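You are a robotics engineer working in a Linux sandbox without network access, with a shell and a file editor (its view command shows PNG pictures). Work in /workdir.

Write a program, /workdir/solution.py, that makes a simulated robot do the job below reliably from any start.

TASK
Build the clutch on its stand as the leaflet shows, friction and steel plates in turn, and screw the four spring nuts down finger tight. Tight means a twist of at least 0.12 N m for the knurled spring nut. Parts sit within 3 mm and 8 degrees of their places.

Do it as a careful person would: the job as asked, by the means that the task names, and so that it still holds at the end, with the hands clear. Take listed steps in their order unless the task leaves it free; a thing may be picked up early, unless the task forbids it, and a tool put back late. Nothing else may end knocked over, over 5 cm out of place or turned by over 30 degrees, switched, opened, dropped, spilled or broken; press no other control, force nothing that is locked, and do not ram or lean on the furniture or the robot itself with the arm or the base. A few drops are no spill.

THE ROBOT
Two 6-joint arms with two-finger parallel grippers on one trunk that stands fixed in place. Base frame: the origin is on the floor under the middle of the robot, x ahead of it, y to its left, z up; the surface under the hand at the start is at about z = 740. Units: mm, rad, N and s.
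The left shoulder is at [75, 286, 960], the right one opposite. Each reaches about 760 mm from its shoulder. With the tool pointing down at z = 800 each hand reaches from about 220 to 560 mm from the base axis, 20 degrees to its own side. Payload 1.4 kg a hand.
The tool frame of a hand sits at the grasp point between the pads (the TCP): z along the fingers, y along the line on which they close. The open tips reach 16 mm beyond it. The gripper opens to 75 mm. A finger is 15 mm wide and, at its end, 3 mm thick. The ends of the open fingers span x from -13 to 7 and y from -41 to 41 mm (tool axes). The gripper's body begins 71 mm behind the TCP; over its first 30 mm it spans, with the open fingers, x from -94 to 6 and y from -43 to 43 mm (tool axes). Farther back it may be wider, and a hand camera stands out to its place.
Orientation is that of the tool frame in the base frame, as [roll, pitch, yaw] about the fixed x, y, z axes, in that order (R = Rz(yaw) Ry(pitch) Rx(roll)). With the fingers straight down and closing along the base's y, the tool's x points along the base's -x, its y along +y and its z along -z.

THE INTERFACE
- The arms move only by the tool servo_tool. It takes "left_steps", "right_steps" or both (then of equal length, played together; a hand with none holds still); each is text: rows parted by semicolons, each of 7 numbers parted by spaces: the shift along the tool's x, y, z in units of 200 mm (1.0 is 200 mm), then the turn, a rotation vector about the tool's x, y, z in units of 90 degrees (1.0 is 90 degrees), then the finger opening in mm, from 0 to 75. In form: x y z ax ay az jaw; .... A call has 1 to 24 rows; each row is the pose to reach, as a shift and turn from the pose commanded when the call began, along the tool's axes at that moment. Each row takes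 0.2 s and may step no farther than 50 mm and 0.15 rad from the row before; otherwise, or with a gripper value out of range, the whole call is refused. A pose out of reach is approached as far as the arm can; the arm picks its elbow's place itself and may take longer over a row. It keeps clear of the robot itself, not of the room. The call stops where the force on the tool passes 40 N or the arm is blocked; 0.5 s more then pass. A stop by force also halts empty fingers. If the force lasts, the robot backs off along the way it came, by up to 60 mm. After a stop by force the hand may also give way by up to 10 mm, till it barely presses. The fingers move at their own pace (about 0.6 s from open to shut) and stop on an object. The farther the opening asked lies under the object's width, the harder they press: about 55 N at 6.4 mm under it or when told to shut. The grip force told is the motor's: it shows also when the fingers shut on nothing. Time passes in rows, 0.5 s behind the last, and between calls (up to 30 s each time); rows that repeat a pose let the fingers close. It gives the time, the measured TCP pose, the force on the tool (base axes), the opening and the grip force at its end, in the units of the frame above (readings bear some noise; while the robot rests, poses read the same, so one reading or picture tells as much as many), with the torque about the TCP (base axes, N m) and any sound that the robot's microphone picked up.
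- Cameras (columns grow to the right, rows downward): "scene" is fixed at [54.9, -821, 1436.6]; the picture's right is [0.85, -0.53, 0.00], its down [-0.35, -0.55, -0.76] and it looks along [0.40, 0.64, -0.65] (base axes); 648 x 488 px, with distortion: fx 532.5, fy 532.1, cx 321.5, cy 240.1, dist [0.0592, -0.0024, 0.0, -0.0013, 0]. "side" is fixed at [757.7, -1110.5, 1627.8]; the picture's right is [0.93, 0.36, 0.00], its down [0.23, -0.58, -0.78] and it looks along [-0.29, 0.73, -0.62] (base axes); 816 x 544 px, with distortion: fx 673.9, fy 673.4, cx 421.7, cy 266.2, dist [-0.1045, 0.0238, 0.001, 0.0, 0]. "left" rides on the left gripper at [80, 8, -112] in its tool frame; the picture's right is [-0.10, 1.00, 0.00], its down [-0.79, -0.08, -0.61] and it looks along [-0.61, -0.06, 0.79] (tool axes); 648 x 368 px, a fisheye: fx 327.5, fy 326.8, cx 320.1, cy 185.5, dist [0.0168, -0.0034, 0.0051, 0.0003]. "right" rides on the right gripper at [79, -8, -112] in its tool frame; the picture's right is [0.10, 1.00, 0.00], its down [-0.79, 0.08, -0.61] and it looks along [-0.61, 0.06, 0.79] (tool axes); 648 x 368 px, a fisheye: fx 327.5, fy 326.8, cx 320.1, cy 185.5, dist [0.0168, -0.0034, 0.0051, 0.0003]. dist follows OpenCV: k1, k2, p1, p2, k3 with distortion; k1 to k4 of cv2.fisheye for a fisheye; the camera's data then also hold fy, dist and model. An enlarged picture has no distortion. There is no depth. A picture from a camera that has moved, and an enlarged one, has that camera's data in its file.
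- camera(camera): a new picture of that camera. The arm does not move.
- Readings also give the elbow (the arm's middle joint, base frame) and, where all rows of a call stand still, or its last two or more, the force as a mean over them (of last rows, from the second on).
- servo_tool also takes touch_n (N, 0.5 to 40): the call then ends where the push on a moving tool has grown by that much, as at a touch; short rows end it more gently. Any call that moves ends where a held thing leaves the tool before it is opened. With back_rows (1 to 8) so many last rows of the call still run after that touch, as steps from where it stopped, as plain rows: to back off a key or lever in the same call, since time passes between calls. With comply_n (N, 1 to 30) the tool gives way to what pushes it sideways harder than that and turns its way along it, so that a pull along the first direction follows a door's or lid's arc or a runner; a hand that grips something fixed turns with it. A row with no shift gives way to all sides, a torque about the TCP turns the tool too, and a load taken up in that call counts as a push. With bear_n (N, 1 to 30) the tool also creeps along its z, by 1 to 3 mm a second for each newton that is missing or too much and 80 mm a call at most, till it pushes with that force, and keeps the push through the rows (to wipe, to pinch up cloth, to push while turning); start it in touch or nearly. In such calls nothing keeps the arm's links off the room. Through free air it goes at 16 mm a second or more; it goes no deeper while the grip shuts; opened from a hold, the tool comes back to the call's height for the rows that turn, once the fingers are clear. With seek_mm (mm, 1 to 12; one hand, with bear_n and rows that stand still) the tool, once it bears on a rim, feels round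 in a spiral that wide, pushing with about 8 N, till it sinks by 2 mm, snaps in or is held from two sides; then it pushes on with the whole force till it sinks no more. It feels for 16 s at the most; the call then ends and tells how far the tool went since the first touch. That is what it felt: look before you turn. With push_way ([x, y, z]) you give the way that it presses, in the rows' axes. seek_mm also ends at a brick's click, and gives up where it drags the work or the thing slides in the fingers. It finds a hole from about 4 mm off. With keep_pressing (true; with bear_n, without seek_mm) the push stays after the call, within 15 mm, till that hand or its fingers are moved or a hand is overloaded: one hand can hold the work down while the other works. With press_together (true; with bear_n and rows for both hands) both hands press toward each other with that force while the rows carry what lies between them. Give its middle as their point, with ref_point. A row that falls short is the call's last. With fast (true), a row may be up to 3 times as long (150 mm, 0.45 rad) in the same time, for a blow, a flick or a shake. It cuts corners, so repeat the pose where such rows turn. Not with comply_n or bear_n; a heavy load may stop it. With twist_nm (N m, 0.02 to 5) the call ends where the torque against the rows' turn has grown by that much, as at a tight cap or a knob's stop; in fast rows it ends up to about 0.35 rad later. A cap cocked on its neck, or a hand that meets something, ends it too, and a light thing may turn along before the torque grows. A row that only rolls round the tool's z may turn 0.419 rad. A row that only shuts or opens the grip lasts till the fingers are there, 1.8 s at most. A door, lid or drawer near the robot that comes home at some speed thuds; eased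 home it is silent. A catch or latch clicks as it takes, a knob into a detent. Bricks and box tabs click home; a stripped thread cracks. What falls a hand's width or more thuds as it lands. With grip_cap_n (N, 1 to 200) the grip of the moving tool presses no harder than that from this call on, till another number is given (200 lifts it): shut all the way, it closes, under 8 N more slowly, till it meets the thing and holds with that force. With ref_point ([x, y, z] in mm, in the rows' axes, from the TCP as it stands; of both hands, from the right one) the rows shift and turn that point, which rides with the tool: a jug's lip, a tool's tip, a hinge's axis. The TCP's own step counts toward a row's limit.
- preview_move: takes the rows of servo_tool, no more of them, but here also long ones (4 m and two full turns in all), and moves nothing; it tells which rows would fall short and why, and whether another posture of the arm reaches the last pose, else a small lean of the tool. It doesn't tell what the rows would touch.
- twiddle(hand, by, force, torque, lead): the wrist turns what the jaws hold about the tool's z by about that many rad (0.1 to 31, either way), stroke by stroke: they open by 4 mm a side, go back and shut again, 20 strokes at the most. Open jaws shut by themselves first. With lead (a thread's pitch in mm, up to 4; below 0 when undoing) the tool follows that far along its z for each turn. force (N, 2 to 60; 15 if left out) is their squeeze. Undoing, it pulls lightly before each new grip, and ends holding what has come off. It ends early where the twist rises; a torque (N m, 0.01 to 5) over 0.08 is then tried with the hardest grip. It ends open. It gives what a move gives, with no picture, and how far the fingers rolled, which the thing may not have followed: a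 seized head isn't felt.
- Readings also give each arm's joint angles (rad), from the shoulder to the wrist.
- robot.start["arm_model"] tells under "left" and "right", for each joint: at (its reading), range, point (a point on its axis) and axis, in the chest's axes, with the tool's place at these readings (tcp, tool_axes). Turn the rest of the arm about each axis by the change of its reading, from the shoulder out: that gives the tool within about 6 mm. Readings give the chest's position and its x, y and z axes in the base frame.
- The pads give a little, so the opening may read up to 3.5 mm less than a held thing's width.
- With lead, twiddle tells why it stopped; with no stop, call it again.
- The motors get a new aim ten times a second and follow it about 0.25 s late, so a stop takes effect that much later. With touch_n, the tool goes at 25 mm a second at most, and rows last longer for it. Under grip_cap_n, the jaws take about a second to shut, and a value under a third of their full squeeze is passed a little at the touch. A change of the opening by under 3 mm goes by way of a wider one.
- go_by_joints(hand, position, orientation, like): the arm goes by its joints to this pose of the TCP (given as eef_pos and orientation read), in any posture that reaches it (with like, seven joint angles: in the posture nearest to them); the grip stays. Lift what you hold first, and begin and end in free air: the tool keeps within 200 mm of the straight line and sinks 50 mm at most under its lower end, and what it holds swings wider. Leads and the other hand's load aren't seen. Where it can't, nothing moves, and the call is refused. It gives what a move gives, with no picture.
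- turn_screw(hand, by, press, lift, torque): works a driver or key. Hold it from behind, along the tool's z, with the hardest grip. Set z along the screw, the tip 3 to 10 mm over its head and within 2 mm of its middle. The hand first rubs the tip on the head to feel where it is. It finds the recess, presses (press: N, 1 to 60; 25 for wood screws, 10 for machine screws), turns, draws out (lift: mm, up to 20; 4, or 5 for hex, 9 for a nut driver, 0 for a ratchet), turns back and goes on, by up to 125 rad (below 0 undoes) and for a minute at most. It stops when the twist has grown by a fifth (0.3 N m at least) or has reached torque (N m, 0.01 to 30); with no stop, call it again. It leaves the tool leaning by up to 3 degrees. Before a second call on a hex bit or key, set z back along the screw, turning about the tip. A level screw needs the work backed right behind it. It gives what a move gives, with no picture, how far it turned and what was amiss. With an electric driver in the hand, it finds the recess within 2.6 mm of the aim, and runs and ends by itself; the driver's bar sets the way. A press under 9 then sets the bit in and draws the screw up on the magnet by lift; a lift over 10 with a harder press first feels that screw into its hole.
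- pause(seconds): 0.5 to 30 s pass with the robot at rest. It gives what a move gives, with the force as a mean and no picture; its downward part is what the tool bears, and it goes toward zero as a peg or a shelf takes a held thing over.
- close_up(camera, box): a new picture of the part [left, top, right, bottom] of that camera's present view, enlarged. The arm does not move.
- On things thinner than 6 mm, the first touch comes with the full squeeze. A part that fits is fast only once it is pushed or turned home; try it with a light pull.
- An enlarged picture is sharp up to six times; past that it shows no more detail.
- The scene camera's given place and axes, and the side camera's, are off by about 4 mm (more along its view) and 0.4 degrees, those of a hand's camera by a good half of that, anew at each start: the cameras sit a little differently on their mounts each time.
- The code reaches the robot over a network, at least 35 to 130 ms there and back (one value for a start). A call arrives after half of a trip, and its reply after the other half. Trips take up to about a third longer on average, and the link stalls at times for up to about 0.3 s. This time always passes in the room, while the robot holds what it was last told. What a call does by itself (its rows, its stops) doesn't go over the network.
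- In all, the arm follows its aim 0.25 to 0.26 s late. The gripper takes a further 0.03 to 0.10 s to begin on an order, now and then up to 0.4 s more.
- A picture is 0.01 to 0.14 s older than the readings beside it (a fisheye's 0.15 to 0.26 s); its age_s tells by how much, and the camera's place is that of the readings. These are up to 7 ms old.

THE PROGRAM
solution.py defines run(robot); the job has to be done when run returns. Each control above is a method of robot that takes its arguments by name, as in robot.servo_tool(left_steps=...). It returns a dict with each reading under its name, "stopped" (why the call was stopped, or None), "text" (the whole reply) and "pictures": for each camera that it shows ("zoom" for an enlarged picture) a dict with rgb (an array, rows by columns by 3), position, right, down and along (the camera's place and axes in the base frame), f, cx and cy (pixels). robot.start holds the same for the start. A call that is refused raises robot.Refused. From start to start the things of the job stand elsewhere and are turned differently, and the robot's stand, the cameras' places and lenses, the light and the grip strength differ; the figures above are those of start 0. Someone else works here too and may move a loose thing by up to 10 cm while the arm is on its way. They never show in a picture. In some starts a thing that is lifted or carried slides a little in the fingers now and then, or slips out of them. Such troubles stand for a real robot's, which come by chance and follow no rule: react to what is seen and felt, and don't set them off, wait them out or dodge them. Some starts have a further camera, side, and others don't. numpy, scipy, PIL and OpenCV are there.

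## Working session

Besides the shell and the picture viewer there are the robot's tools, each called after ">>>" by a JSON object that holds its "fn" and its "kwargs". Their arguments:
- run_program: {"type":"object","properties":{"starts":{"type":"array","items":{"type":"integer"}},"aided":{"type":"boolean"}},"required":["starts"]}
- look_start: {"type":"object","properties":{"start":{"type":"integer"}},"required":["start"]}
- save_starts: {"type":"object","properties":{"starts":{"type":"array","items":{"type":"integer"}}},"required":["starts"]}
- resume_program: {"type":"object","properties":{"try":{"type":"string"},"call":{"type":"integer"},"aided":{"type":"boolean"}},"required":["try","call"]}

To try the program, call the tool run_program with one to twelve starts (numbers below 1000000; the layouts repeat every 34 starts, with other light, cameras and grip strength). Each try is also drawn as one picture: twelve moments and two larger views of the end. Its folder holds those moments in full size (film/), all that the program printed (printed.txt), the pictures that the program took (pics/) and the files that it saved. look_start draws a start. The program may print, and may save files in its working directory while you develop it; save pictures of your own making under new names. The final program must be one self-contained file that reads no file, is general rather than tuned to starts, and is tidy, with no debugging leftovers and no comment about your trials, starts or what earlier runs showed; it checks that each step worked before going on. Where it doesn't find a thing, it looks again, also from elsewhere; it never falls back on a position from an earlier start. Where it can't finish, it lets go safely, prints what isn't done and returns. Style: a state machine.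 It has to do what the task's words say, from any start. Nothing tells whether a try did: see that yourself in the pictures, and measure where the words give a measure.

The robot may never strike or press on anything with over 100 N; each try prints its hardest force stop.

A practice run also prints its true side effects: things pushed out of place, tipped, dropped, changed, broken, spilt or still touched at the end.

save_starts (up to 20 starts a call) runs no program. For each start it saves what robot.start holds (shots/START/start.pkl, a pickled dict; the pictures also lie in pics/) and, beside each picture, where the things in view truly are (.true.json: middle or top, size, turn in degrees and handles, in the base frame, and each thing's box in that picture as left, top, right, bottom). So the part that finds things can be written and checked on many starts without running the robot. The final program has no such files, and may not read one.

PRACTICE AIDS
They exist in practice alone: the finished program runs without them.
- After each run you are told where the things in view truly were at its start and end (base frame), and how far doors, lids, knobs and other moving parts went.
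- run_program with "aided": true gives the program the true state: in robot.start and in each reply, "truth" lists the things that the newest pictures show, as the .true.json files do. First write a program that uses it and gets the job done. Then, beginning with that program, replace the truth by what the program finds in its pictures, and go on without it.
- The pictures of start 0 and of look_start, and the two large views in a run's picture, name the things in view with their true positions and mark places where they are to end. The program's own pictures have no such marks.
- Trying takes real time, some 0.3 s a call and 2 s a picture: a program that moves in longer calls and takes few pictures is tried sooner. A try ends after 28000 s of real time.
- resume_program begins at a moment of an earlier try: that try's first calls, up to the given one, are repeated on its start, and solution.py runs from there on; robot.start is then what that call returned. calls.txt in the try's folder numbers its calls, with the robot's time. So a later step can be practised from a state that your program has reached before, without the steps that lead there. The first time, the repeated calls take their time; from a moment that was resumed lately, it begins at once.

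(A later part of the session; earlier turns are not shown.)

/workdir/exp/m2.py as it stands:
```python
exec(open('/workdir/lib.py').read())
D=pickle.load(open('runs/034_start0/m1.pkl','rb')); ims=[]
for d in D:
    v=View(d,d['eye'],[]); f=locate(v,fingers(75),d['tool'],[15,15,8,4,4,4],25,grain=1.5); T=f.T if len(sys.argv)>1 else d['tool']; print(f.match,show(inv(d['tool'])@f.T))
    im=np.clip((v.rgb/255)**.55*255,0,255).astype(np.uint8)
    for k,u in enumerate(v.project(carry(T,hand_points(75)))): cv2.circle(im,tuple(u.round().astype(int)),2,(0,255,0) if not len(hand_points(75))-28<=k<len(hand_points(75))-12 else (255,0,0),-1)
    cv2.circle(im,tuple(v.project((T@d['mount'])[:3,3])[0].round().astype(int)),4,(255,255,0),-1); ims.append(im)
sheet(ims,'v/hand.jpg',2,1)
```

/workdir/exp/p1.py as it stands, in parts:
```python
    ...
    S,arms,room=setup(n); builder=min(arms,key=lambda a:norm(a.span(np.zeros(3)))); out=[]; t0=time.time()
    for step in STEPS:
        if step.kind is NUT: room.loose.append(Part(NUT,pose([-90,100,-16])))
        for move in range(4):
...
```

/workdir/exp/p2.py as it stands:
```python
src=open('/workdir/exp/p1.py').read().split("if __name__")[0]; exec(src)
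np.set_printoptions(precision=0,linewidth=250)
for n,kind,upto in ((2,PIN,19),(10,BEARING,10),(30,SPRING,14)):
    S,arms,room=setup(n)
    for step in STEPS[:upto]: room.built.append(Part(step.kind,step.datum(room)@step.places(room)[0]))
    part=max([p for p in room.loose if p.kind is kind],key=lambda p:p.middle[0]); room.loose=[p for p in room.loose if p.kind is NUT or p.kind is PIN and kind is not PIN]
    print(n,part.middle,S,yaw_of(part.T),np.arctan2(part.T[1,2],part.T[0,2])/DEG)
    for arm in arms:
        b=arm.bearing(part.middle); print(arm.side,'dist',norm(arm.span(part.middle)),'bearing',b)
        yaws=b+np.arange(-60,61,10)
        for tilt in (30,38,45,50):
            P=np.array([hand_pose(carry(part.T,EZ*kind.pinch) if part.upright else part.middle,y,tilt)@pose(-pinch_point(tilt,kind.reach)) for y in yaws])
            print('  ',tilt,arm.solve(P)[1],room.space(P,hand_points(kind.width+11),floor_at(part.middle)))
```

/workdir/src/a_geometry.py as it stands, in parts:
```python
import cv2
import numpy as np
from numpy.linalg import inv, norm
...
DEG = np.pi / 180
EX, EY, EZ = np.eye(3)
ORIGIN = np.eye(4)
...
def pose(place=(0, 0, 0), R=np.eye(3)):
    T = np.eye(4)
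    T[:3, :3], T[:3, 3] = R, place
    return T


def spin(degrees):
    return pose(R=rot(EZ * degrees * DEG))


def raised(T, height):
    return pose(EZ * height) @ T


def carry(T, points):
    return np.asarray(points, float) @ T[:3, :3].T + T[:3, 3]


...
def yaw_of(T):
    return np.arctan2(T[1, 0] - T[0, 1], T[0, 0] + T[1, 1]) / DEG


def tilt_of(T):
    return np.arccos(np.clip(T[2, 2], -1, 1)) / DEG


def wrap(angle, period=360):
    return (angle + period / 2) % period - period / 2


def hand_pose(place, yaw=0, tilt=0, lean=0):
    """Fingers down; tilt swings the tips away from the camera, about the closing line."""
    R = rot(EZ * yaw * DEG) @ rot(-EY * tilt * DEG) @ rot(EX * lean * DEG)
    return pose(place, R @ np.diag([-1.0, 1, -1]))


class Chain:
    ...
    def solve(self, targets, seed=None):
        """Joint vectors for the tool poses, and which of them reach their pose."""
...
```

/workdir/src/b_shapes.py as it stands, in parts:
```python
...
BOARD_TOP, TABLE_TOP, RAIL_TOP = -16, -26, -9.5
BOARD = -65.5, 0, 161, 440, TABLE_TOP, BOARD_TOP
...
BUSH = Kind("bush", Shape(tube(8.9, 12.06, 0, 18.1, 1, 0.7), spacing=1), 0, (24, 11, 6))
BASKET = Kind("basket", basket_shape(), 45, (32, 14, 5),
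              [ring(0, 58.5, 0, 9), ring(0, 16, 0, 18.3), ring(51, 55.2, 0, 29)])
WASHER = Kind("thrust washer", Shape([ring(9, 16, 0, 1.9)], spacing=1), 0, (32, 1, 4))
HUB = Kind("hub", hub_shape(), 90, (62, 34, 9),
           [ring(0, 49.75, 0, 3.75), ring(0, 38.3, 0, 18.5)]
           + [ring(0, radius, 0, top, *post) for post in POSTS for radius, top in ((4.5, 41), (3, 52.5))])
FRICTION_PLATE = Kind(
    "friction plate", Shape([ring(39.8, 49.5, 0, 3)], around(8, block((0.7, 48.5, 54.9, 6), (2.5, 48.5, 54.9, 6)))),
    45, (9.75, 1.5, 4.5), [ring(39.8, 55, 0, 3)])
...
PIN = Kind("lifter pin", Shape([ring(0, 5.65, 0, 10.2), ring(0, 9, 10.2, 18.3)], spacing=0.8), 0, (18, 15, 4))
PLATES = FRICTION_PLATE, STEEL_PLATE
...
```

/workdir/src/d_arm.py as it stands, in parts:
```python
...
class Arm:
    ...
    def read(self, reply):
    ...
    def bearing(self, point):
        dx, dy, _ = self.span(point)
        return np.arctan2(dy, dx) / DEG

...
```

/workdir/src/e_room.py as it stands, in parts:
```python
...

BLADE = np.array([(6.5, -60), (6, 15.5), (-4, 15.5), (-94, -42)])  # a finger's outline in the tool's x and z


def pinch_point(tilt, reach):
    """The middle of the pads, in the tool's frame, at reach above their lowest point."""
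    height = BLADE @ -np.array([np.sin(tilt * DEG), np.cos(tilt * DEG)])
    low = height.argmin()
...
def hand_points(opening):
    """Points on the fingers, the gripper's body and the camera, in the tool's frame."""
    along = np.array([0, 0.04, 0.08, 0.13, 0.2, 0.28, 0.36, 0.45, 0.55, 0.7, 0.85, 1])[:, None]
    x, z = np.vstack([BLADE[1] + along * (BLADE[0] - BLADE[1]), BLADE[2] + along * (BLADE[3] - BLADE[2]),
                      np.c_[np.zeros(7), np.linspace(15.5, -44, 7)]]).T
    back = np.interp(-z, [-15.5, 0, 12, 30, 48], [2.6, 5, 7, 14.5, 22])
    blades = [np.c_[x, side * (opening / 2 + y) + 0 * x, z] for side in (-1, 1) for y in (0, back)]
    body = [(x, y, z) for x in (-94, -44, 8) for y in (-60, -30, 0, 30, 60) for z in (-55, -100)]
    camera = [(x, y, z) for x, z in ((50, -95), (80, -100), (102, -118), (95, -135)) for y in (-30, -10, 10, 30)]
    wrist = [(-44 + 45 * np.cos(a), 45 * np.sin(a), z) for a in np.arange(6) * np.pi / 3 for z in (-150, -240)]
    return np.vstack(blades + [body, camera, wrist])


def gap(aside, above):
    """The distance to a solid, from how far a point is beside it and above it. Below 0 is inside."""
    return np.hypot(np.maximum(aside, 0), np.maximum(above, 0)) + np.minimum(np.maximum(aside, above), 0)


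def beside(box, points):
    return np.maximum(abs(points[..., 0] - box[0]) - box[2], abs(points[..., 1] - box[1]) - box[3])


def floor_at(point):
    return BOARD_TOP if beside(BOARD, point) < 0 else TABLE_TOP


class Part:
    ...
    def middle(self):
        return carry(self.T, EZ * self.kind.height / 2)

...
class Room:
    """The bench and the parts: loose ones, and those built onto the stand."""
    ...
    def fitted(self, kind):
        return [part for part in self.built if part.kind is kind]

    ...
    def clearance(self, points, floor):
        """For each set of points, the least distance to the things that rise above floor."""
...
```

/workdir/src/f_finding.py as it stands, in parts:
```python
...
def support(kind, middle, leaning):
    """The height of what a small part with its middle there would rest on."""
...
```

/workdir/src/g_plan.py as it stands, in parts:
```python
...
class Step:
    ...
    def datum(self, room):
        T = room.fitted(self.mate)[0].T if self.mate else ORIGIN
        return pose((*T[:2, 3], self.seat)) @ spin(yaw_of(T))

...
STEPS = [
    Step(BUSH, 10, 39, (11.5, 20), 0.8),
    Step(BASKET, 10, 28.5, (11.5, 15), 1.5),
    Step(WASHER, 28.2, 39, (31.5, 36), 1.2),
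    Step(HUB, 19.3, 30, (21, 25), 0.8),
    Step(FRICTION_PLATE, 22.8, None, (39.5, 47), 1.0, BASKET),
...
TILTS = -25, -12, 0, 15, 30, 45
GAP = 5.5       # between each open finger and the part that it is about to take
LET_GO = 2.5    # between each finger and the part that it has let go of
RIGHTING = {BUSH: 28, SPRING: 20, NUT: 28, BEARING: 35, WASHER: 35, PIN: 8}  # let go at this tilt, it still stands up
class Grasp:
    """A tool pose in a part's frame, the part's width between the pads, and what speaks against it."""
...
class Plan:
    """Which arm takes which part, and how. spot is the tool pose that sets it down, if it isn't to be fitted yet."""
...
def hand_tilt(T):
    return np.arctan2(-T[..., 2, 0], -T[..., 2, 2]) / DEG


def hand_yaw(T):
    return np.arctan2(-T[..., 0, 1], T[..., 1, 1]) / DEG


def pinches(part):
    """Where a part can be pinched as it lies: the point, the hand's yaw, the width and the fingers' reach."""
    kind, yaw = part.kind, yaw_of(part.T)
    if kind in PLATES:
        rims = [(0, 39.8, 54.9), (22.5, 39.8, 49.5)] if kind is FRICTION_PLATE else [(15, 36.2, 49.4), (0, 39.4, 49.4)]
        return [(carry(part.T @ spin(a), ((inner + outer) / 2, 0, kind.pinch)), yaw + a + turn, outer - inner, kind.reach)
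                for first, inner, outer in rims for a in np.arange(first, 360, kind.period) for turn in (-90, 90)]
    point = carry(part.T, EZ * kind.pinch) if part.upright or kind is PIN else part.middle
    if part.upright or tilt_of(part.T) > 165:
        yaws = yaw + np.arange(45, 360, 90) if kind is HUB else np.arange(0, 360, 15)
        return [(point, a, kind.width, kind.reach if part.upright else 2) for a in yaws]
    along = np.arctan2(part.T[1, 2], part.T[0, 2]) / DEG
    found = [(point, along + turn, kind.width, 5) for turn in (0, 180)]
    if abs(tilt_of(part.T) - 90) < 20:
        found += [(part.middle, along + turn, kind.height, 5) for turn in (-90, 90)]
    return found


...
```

View /workdir/v/hand.jpg

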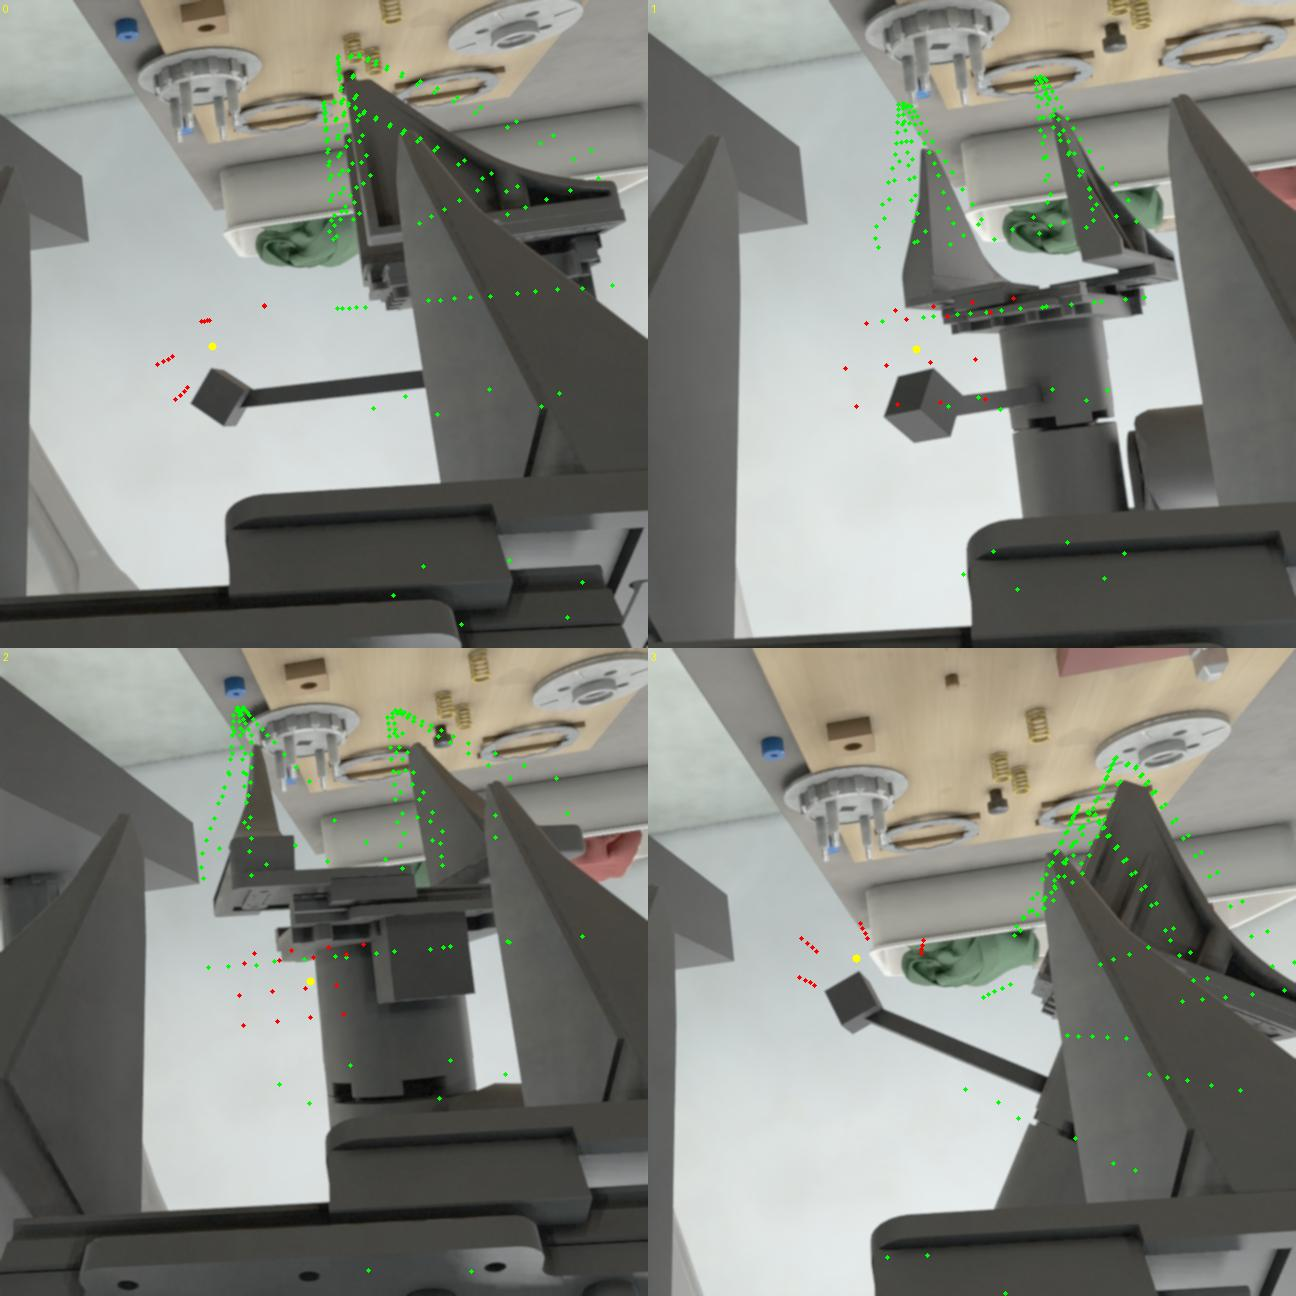

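```bash
cd /workdir; python3 - <<'E'
def sub(f,a,b):
    s=open(f).read(); assert a in s,(f,a); open(f,'w').write(s.replace(a,b))
sub('src/e_room.py','''    camera = [(x, y, z) for x, z in ((50, -95), (80, -100), (102, -118), (95, -135)) for y in (-30, -10, 10, 30)]
''','''    camera = [(x, y, z) for x, z in ((45, -116), (88, -105), (102, -122), (85, -136)) for y in (-20, -7, 7, 20)]
''')
E
sed -i 's/\[15,15,8,4,4,4\],25,grain=1.5/[15,15,12,3,3,3],25,grain=1.5,tries=12/' exp/m2.py; python3 exp/m2.py 1
```

```text
0.5060446608626197 [ -8.     3.99 -19.58   0.48   3.31  -2.95]
0.6323475086366348 [  4.37  11.08 -22.58   5.14  -7.12  -7.23]
0.5105077207543738 [ 28.41 -13.32  -8.12   0.85  -1.36  -3.1 ]
0.2902750784744721 [-7.04  0.42  1.15  0.01  0.49 -0.4 ]
```

View /workdir/v/hand.jpg

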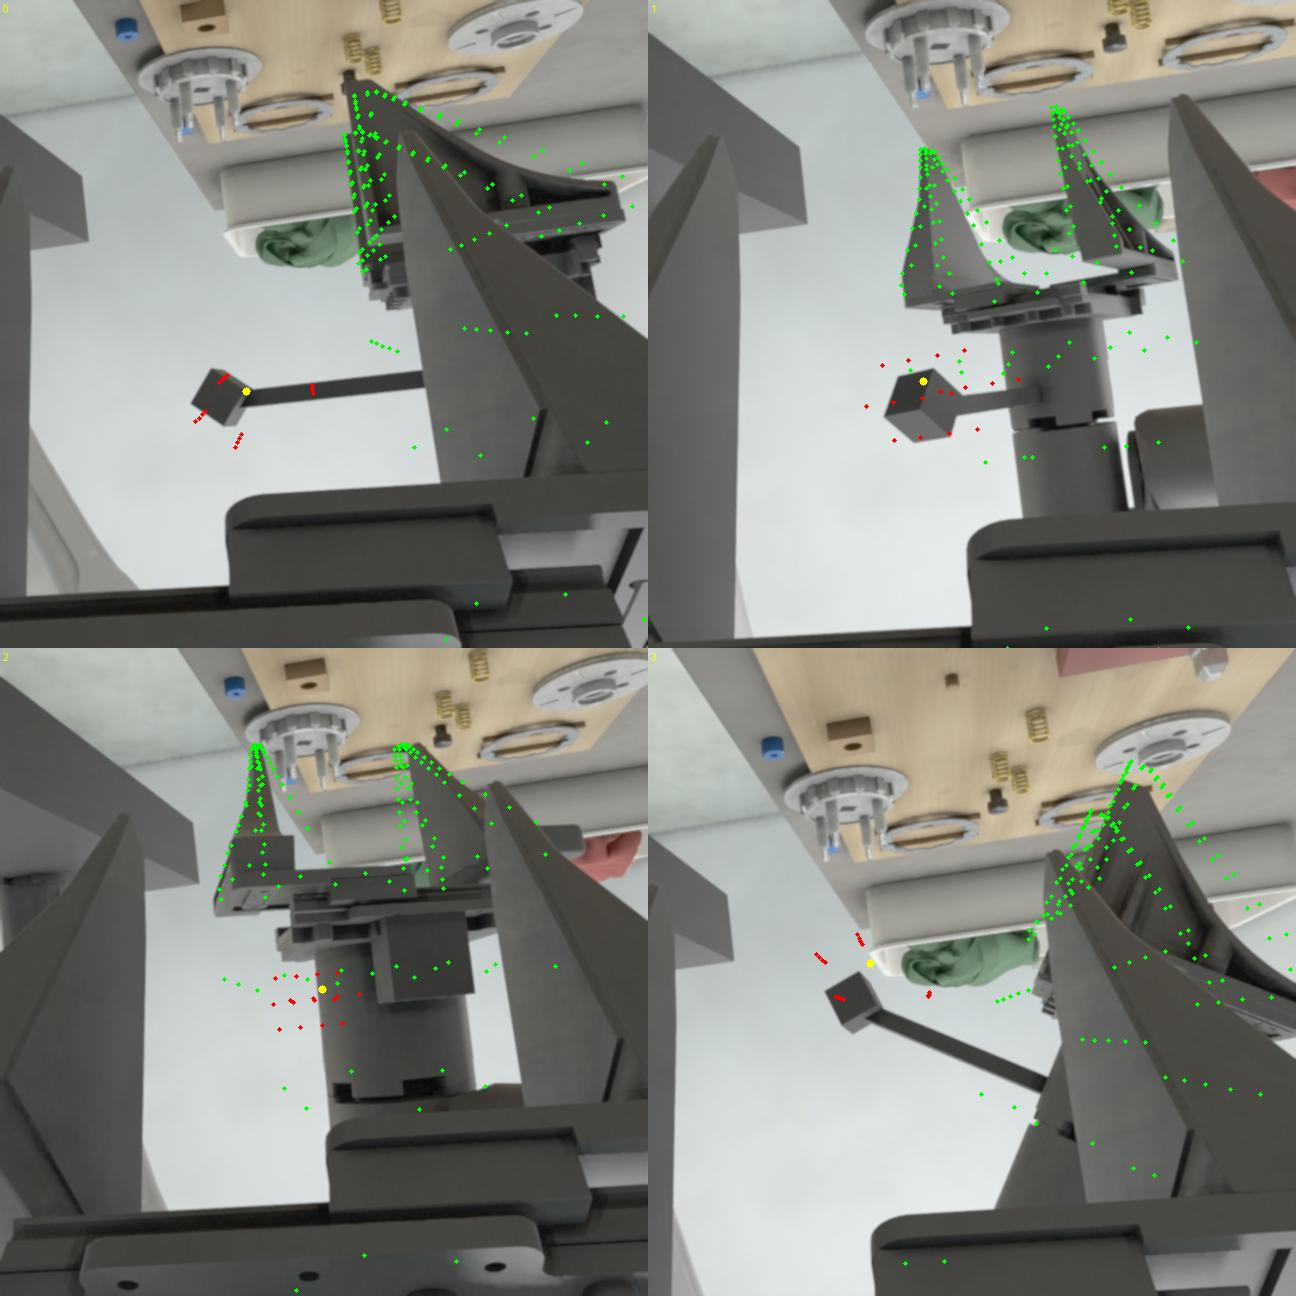

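```bash
cd /workdir; python3 exp/p2.py | grep -v "^left" | awk 'NR%10<7' | head -30
```

```text
2 [146. -18. -18.] [500. -60. 766.] 92.99999999999999 92.99999999999999
right dist 626.6772773924391 bearing 20.757221139551792
   30 [-90. -90. -90. -90. -90. -90. -90. -90. -90. -90. -90. -90. -90.] [ 3. -2. -7. -6. -6. -2. -1.  6.  3.  2.  3.  6.  9.]
   38 [-90. -90. -90.   3.  11.  15.  16.  15.  11.   3. -90. -90. -90.] [  4. -14. -21. -21. -21. -21.  -5.  16.  16.  13.  12.  13.   8.]
   45 [-90. -20.  10.  21.  27.  30.  31.  30.  27.  21.  10. -20. -90.] [  3. -14. -38. -38. -38. -24.  -8.  14.  12.  14.  19.  18.   7.]
   50 [-90.   2.  19.  29.  35.  38.  39.  38.  35.  29.  19.   2. -90.] [ -3. -22. -38. -46. -48. -26.  -8.   8.   8.   9.   9.   9.   6.]
   50 [-90. -90. -90. -90. -90. -90. -12. -90. -90. -90. -90. -90. -90.] [ -6.   4.   9.   9.   8.   4. -13. -30. -44. -45. -33. -17.   5.]
10 [ 86. 103. -12.] [ 600. -160.  766.] 19.0 0.0
right dist 671.4733129469853 bearing 21.207207732379104
   30 [-90. -90. -90. -90. -90. -90. -90. -90. -90. -90. -90. -90. -90.] [19. 19. 13. 11. 12. 16.  7. -2. -3. -2. -2.  1.  8.]
   38 [-90. -90. -90. -90. -90. -90. -90. -90. -90. -90. -90. -90. -90.] [ 18.  19.  10.   5.   4.   8.  -4. -12. -12. -12. -12. -12.  -0.]
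   45 [-90. -90. -90. -90. -13.  -2.   1.  -2. -13. -90. -90. -90. -90.] [ 19.  21.  10.   3.   0.   3.  -5. -21. -29. -29. -29. -16.  -2.]
   50 [-90. -90. -90.  -4.   9.  14.  16.  14.   9.  -4. -90. -90. -90.] [ 11.  11.  10.   2.  -2.   0.  -6. -20. -38. -38. -36. -18.  -1.]
   50 [-90. -90. -90. -90. -90. -90. -90. -90. -90. -90. -90. -90. -90.] [ 11.  11.  11.  11.  11.  11.  11.  11.   2.  -2.  -0.  -4. -18.]
30 [104.  57. -16.] [ 550. -110.  766.] -161.0 0.0
right dist 643.3078578721078 bearing 22.578758333417092
   30 [-90. -90. -90. -90. -90. -90. -90. -90. -90. -90. -90. -90. -90.] [-3. -3. -0.  1. -1. -1. -2. -2. -4. -5. -5. -5. -5.]
   38 [-90. -90. -90. -90.  -7.   1.   3.   1.  -7. -90. -90. -90. -90.] [ -3.  -6.  -5.  -2.  -7. -20. -20. -20. -20.  -7.  -5.  -5.  -7.]
   45 [-90. -90.  -9.   9.  17.  21.  22.  21.  17.   9.  -9. -90. -90.] [ -6.  -8.  -9.  -6. -10. -18. -24. -25. -20. -13.  -7.  -9.  -9.]
   50 [-90. -90.   7.  20.  27.  30.  32.  30.  27.  20.   7. -90. -90.] [ -6.  -9. -12.  -7.  -9. -25. -25. -25. -25. -13.  -5. -11. -10.]
   50 [-90. -90. -90. -90. -90.  -5.  -2.  -5. -90. -90. -90. -90. -90.] [ -5.  -5.  -5.  -4.  -3.  -3.  -7. -12.  -9.  -6. -21. -25. -25.]
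```

```bash
cd /workdir; python3 - <<'E'
s=open('src/g_plan.py').read()
a=s.index('def pinches(part):'); 
s=s[:a]+'''def pinches(part, cramped):
    """Where a part can be pinched as it lies: the point, the hand's yaw, the width, the reach and a handicap."""
    kind, yaw, tilt = part.kind, yaw_of(part.T), tilt_of(part.T)
    if kind in PLATES:
        rims = [(0, 39.8, 54.9), (22.5, 39.8, 49.5)] if kind is FRICTION_PLATE else [(15, 36.2, 49.4), (0, 39.4, 49.4)]
        return [(carry(part.T @ spin(a), ((inner + outer) / 2, 0, kind.pinch)), yaw + a + turn, outer - inner, kind.reach, 0)
                for first, inner, outer in rims for a in np.arange(first, 360, kind.period) for turn in (-90, 90)]
    point = carry(part.T, EZ * kind.pinch) if part.upright or kind is PIN else part.middle
    if part.upright or tilt > 165:
        yaws = yaw + np.arange(45, 360, 90) if kind is HUB else np.arange(0, 360, 7.5 if cramped else 15)
        return [(point, a, kind.width, kind.reach if part.upright else 2, 0) for a in yaws]
    along = np.arctan2(part.T[1, 2], part.T[0, 2]) / DEG
    found = [(point, along + turn + skew, kind.width + kind.height * np.sin(abs(skew) * DEG) / 2, 5, abs(skew) / 5)
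             for turn in (0, 180) for skew in (0, -14, 14, -28, 28)[:5 if cramped else 1]]
    if abs(tilt - 90) < 20:
        found += [(part.middle, along + turn, kind.height, 5, 0) for turn in (-90, 90)]
    return found


def grasps(part, cramped):
    """The ways to take a part; where it is cramped, also shallower, off centre or with less of a gap."""
    kind, ways, tilts = part.kind, [(0, 0, GAP)], TILTS
    if cramped:
        tall = kind.height - kind.pinch + kind.reach > 9 if part.upright else abs(tilt_of(part.T) - 90) > 25
        ways = [(up, along, gap) for up in (0, 2.5, 6)[:2 + tall] for along in (0, -3, 3)[:1 if kind.large else 3]
                for gap in (GAP, 3.5)]
        tilts += (38, 50)
    back, found = inv(part.T), []
    for point, yaw, width, reach, handicap in pinches(part, cramped):
        level = carry(spin(yaw), EX)
        for tilt in tilts:
            tool = hand_pose(point, yaw, tilt) @ pose(-pinch_point(tilt, reach))
            found += [Grasp(back @ pose(up * EZ + along * level) @ tool, width, gap, handicap + (up + abs(along)) / 2)
                      for up, along, gap in ways]
    return found


def rate(room, arm, poses, opening, floor=-np.inf):
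    """How good each tool pose is: by clearance, reach to spare and an easy posture. Below 0 it won't do."""
    poses = np.array(poses)
    opening = np.broadcast_to(opening, len(poses))
    spare, space = arm.solve(poses)[1], np.full(len(poses), -10.0)
    for jaw in set(opening[spare > 0]):
        some = (spare > 0) & (opening == jaw)
        space[some] = room.space(poses[some], hand_points(jaw), floor)
    askew = np.abs(wrap(hand_yaw(poses) - arm.bearing(poses[0, :3, 3]))) / 60 + np.abs(hand_tilt(poses) - 15) / 25
    return np.where(space > 0, 5 + 2.5 * np.minimum(space, 4) + np.minimum(spare, 12) / 4 - askew, space - 1)


def rated_grasps(room, arm, part, cramped):
    """The grasps that the arm can make: (rating, tool pose, grasp)."""
    ways = grasps(part, cramped)
    tools = part.T @ np.array([grasp.local for grasp in ways])
    floor = floor_at(part.middle) if part.kind is WASHER else support(part.kind, part.middle, not part.upright)
    ratings = rate(room, arm, tools, [grasp.opening for grasp in ways], floor)
    return [(rating - grasp.handicap, tool, grasp) for rating, tool, grasp in zip(ratings, tools, ways) if rating > 0]


def hemmed_in(arms, room, part):
    """Whether the clutch, once it is built, will be in the way of taking the part."""
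    later = copy(room)
    later.loose = []
    later.built = [Part(step.kind, raised(place, step.seat)) for step in set(STEPS) for place in step.places(Room())]
    return all(rating < 13 for arm in arms for rating, _, _ in rated_grasps(later, arm, part, False))


def best_place(room, arm, step, hold, width):
    """The place and turn, in the datum's frame, at which the arm best fits a part that it holds so; and its rating."""
    turns = np.arange(0, 360, 15 if step.kind is BASKET else step.kind.period or 15)
    places = np.array([place @ spin(turn) for place in step.places(room) for turn in turns])
    tools = raised(step.datum(room), step.release[1] - step.seat) @ places @ inv(hold)
    rating = rate(room, arm, tools, width + 2 * LET_GO)
    rating[arm.solve(raised(tools, max((step.gate or 0) - step.release[1], 0) + 25))[1] < -1] = -10
    return places[rating.argmax()], rating.max()


def free_spots(room, arm, builder, part):
    """Clear places on the board that both arms reach, with ratings; the best few."""
    grid = np.array([(x, y, BOARD_TOP + 2.0) for x in range(-195, 70, 15) for y in range(-405, 410, 15)])
    room_for = part.kind.radius + (4 if part.kind.large else 16)
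    a = np.arange(12) * np.pi / 6
    disc = np.vstack([np.c_[r * np.cos(a), r * np.sin(a), 0 * a] for r in np.linspace(3, room_for, 4)])
    space = np.minimum(room.clearance(grid[:, None] + disc, BOARD_TOP), -beside(BOARD, grid) - room_for)
    free = (space > 4) & ((grid[:, 0] < -60) | (norm(grid, axis=1) > 140))
    grid, rating = grid[free], np.minimum(space[free], 20) / 5
    if not len(grid):
        return []
    top, tilts = EZ * 70, np.array([0, 15, 30, 45])
    reached = builder.solve([hand_pose(top, builder.bearing(top), tilt) for tilt in tilts])[1] > 5 - tilts / 4.4
    for hand, tilt in ((builder, tilts[reached.argmax()]), (arm, 45)):
        poses = np.array([hand_pose(point + 15 * EZ, hand.bearing(point), tilt) for point in grid])
        spare = np.minimum(hand.solve(poses)[1], room.space(poses, HAND_BODY))
        rating += np.where(spare > 0, np.minimum(spare, 15) / 4, -20)
    rating -= norm(grid - part.middle, axis=1) / 120
    spots = []
    for k in np.argsort(-rating):
        if rating[k] > -8 and len(spots) < 6 and all(norm(grid[k] - point) > 50 for point, _ in spots):
            spots.append((grid[k] - 2 * EZ, rating[k]))
    return spots


def best_spot(room, arm, spots, part, hold, width):
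    """The tool pose that best sets down a part held so, and its rating.

    It is best left standing. One that lies may also be laid along the arm, to be stood up from there.
    """
    kind, poses, bonuses = part.kind, [], []
    for tilt in [hand_tilt(part.T @ inv(hold))] if kind.large else [*range(-30, 48, 5), 48]:
        tool = hand_pose((0, 0, 0), 0, tilt)
        T = tool @ hold
        lean = tilt_of(T) if kind is PIN else min(tilt_of(T), 180 - tilt_of(T))
        if lean < RIGHTING.get(kind, 5):
            bonus, yaws = 6 - 2.5 * lean / RIGHTING.get(kind, 5), range(-90, 91, 30)
        elif 66 < lean < 116 and not part.upright:
            along = np.arctan2(T[1, 2], T[0, 2]) / DEG
            bonus, yaws = -2 - abs(lean - 88) / 10, [turn - along for turn in (-20, 0, 20, 160, 180, 200)]
        else:
            continue
        bottom = carry(T, kind.skin)[:, 2].min()
        drop = max(0.0, bottom - carry(tool, hand_points(0))[:, 2].min())
        foot = np.r_[Part(kind, T).middle[:2], bottom - drop]
        for point, rating in spots if drop < 4.5 else ():
            poses += [pose(point) @ spin(arm.bearing(point) + yaw) @ pose(-foot) @ tool for yaw in yaws]
            bonuses += [bonus + rating / 2 - drop / 3] * len(yaws)
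    if not poses:
        return None, -np.inf
    rating = rate(room, arm, poses, width + 2 * GAP, BOARD_TOP)
    rating = np.where(rating > 0, rating / 2 + bonuses, -np.inf)
    return poses[rating.argmax()], rating.max()


def shortlist(room, arm, part, cramped, misses):
    """The best grasp of each sort, best first. Grasps like those that went wrong count for less."""
    def like(tool, other):
        return norm((tool - other)[:3, 3]) < 15 and abs(wrap(hand_yaw(tool) - hand_yaw(other), 180)) < 25

    rated = [(rating - 4 * sum(hand is arm and like(tool, other) for hand, other in misses), tool, grasp)
             for rating, tool, grasp in rated_grasps(room, arm, part, cramped)]
    sorts = {}
    for rating, tool, grasp in sorted(rated, key=lambda entry: -entry[0]):
        side = round(grasp.local[:3, 3] @ grasp.local[:3, 1] / 45) if part.upright else round(hand_yaw(tool) / 45)
        sorts.setdefault((round(hand_tilt(tool)), grasp.width, side), (rating, grasp))
    return list(sorts.values())


def make_plan(room, arm, builder, step, part, misses):
    """The best that the arm can do with the part: fit it in this step, or else bring it to where that is easier."""
    best, spots = Plan(-np.inf, arm, part), None
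    for cramped in (False, True):
        choices = shortlist(room, arm, part, cramped, misses)
        for rating, grasp in choices if part.upright and part.kind is step.kind else ():
            if rating + 10 > best.rating:
                placing = best_place(room, arm, step, inv(grasp.local), grasp.width)[1]
                if placing > 0 and min(rating, placing + 3) + 10 > best.rating:
                    best = Plan(min(rating, placing + 3) + 10, arm, part, grasp)
        for rating, grasp in choices[:14] if best.rating < 19 else ():
            spots = free_spots(room, arm, builder, part) if spots is None else spots
            spot, setting = best_spot(room, arm, spots, part, inv(grasp.local), grasp.width)
            if 0.6 * rating + 0.5 * setting > best.rating:
                best = Plan(0.6 * rating + 0.5 * setting, arm, part, grasp, spot)
        if best.grasp and choices and choices[0][0] > 13:
            break
    return best
'''
open('src/g_plan.py','w').write(s)
def sub(f,a,b):
    s=open(f).read(); assert a in s,(f,a); open(f,'w').write(s.replace(a,b))
sub('src/a_geometry.py','import cv2\n','from copy import copy\nfrom enum import Enum, auto\n\nimport cv2\n')
s=open('src/e_room.py').read()
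a=s.index("    body = [(x, y, z) for x in (-94"); b=s.index("def gap(")
s=s[:a]+"    return np.vstack(blades + [HAND_BODY])\n\n\n"+s[b:]
s=s.replace('''in the tool's x and z
''','''in the tool's x and z
HAND_BODY = np.array(  # points on the gripper's body, the camera and the wrist
    [(x, y, z) for x in (-94, -44, 8) for y in (-60, -30, 0, 30, 60) for z in (-55, -100)]
    + [(x, y, z) for x, z in ((45, -116), (88, -105), (102, -122), (85, -136)) for y in (-20, -7, 7, 20)]
    + [(-44 + 45 * np.cos(a), 45 * np.sin(a), z) for a in np.arange(6) * np.pi / 3 for z in (-150, -240)])
''',1).replace('"""Points on the fingers, the gripper\'s body and the camera, in the tool\'s frame."""','"""Points on the whole hand, in the tool\'s frame."""')
open('src/e_room.py','w').write(s)
s=open('src/g_plan.py').read()
s=s.replace('''        T = room.fitted(self.mate)[0].T if self.mate else ORIGIN
''','''        T = next((part.T for part in room.fitted(self.mate)), ORIGIN)
''')
open('src/g_plan.py','w').write(s)
sub('exp/p1.py','''    for step in STEPS:
''','''    for p in [p for p in room.loose if not p.kind.large and p.kind is not BUSH and norm(p.middle)<200 and hemmed_in(arms,room,p)]:
        b=max([make_plan(room,a,builder,STEPS[0],p,[]) for a in arms],key=lambda p:p.rating)
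        if b.grasp is None: out.append('**early NOPLAN %s %s**'%(p.kind.name,p.middle.round())); continue
        T=b.spot@inv(b.grasp.local); m=Part(p.kind,T).middle; tool=p.T@b.grasp.local
        out.append('{%s %s %s t%.0f %.0f>%.0f @%.0f,%.0f res%.0f r%.0f}'%(p.kind.name,p.middle.round(),b.arm.side[0],tilt_of(p.T),hand_tilt(tool),hand_tilt(b.spot),m[0],m[1],tilt_of(T),b.rating))
        p.T=pose([*m[:2],-16]) if abs(tilt_of(T)-90)>50 else T
    for step in STEPS:
''')
E
python3 exp/p1.py 2 10 5 8 > /tmp/pa.txt & python3 exp/p1.py 29 30 20 16; wait; cat /tmp/pa.txt
```

```text
29 [550. -60.] right buR30/27 baR30/24 waR30/27 huR30/27 frL30/26 stR30/26 frL30/26 stR30/26 frL45/26 prR30/22 [release bearing r t35 15>-20 @-165,-270 res0 r19] beR30/26 spR15/28 spL30/27 spR30/27 [spring r t90 45>-30 @-165,-180 res15 r18] spR15/28 nuR15/28 nuR15/28 nuR15/28 nuR15/28 [lifter pin r t180 45>-25 @-165,-180 res110 r14] [lifter pin r t76 45>-30 @-135,-225 res1 r19] piR30/27 29s
30 [ 550. -110.] right {spring [104.  57. -16.] r t0 45>45 @-75,105 res0 r19} buR15/28 baR15/25 waR15/28 huR15/28 frR45/26 stR30/26 frL45/26 stR30/26 frL45/22 prR30/22 beR30/25 spR15/28 spR15/28 spR15/28 spR15/28 nuR15/28 nuR15/28 nuR15/28 nuR15/28 piR30/27 22s
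20 [ 600. -260.] right [bush r t90 15>15 @-120,-120 res90 r17] [bush r t90 45>-30 @-105,-195 res15 r19] buR30/27 baR30/24 waR30/27 huR30/27 frR30/27 stR30/26 frR30/25 stR45/26 frR50/22 prR30/22 [release bearing r t27 30>48 @-165,-270 res9 r19] beR30/27 spR15/28 spR15/28 spR15/28 spR30/23 nuR15/28 nuR15/28 nuR15/28 nuR15/28 piR30/27 30s
16 [550. -10.] right buR30/27 baL30/24 waL30/27 huR30/27 frL30/26 stR30/26 frL30/26 stR45/26 frL30/26 prR30/22 beR30/27 spR30/27 spR30/27 spR30/26 spL30/23 nuR30/27 nuR30/27 nuR30/27 nuR30/27 piR30/27 33s
2 [500. -60.] right {lifter pin [146. -18. -18.] r t76 50>35 @-75,120 res89 r12} buR15/28 baR30/24 waR15/28 huR15/27 frL30/26 stR30/26 frR45/26 stR30/26 frL30/26 prR15/23 beR-0/26 spR15/28 spR15/28 spR30/27 spR30/24 nuR15/28 nuR15/28 nuR15/28 nuR15/28 [lifter pin r t89 15>15 @-120,150 res89 r17] [lifter pin r t76 15>5 @-165,45 res86 r17] [lifter pin l t76 45>-30 @-150,165 res1 r19] piR15/28 29s
10 [ 600. -160.] right {release bearing [ 86. 103. -12.] r t0 45>45 @-75,-120 res0 r18} buR30/27 baR30/24 waR30/27 huR30/27 frR45/26 stR30/26 frR45/24 stR45/26 [friction plate l t0 15>15 @-120,240 res0 r19] frR30/27 prR30/22 beR30/27 spR30/27 spR30/27 spR30/27 spR30/26 nuR30/27 nuR30/27 nuR30/27 nuR30/27 piR30/27 31s
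5 [ 450. -160.] right buR15/28 baR15/25 waR15/28 huR15/27 frR15/27 stR30/26 frR30/27 stR30/26 frR45/26 prR15/23 [release bearing r t45 -12>-25 @-90,-270 res32 r17] beR15/28 spR15/28 spR15/28 spR-0/23 [spring r t90 -12>15 @-90,-270 res90 r11] [spring r t90 45>-30 @-45,-240 res15 r19] spR15/28 nuR15/28 nuR15/28 nuR15/28 nuR15/28 piR15/28 24s
8 [ 450. -160.] right [bush l t90 30>15 @-135,120 res90 r15] [bush r t90 45>-30 @-90,-255 res15 r18] buR15/28 baR15/25 waR15/28 huR15/27 frR15/27 stR30/26 frR30/27 stR30/26 frR45/26 prR15/23 beR15/28 spR15/28 spR15/28 spR15/28 spL50/23 nuR15/28 nuR15/28 nuR15/28 nuR15/28 piR15/28 32s
```

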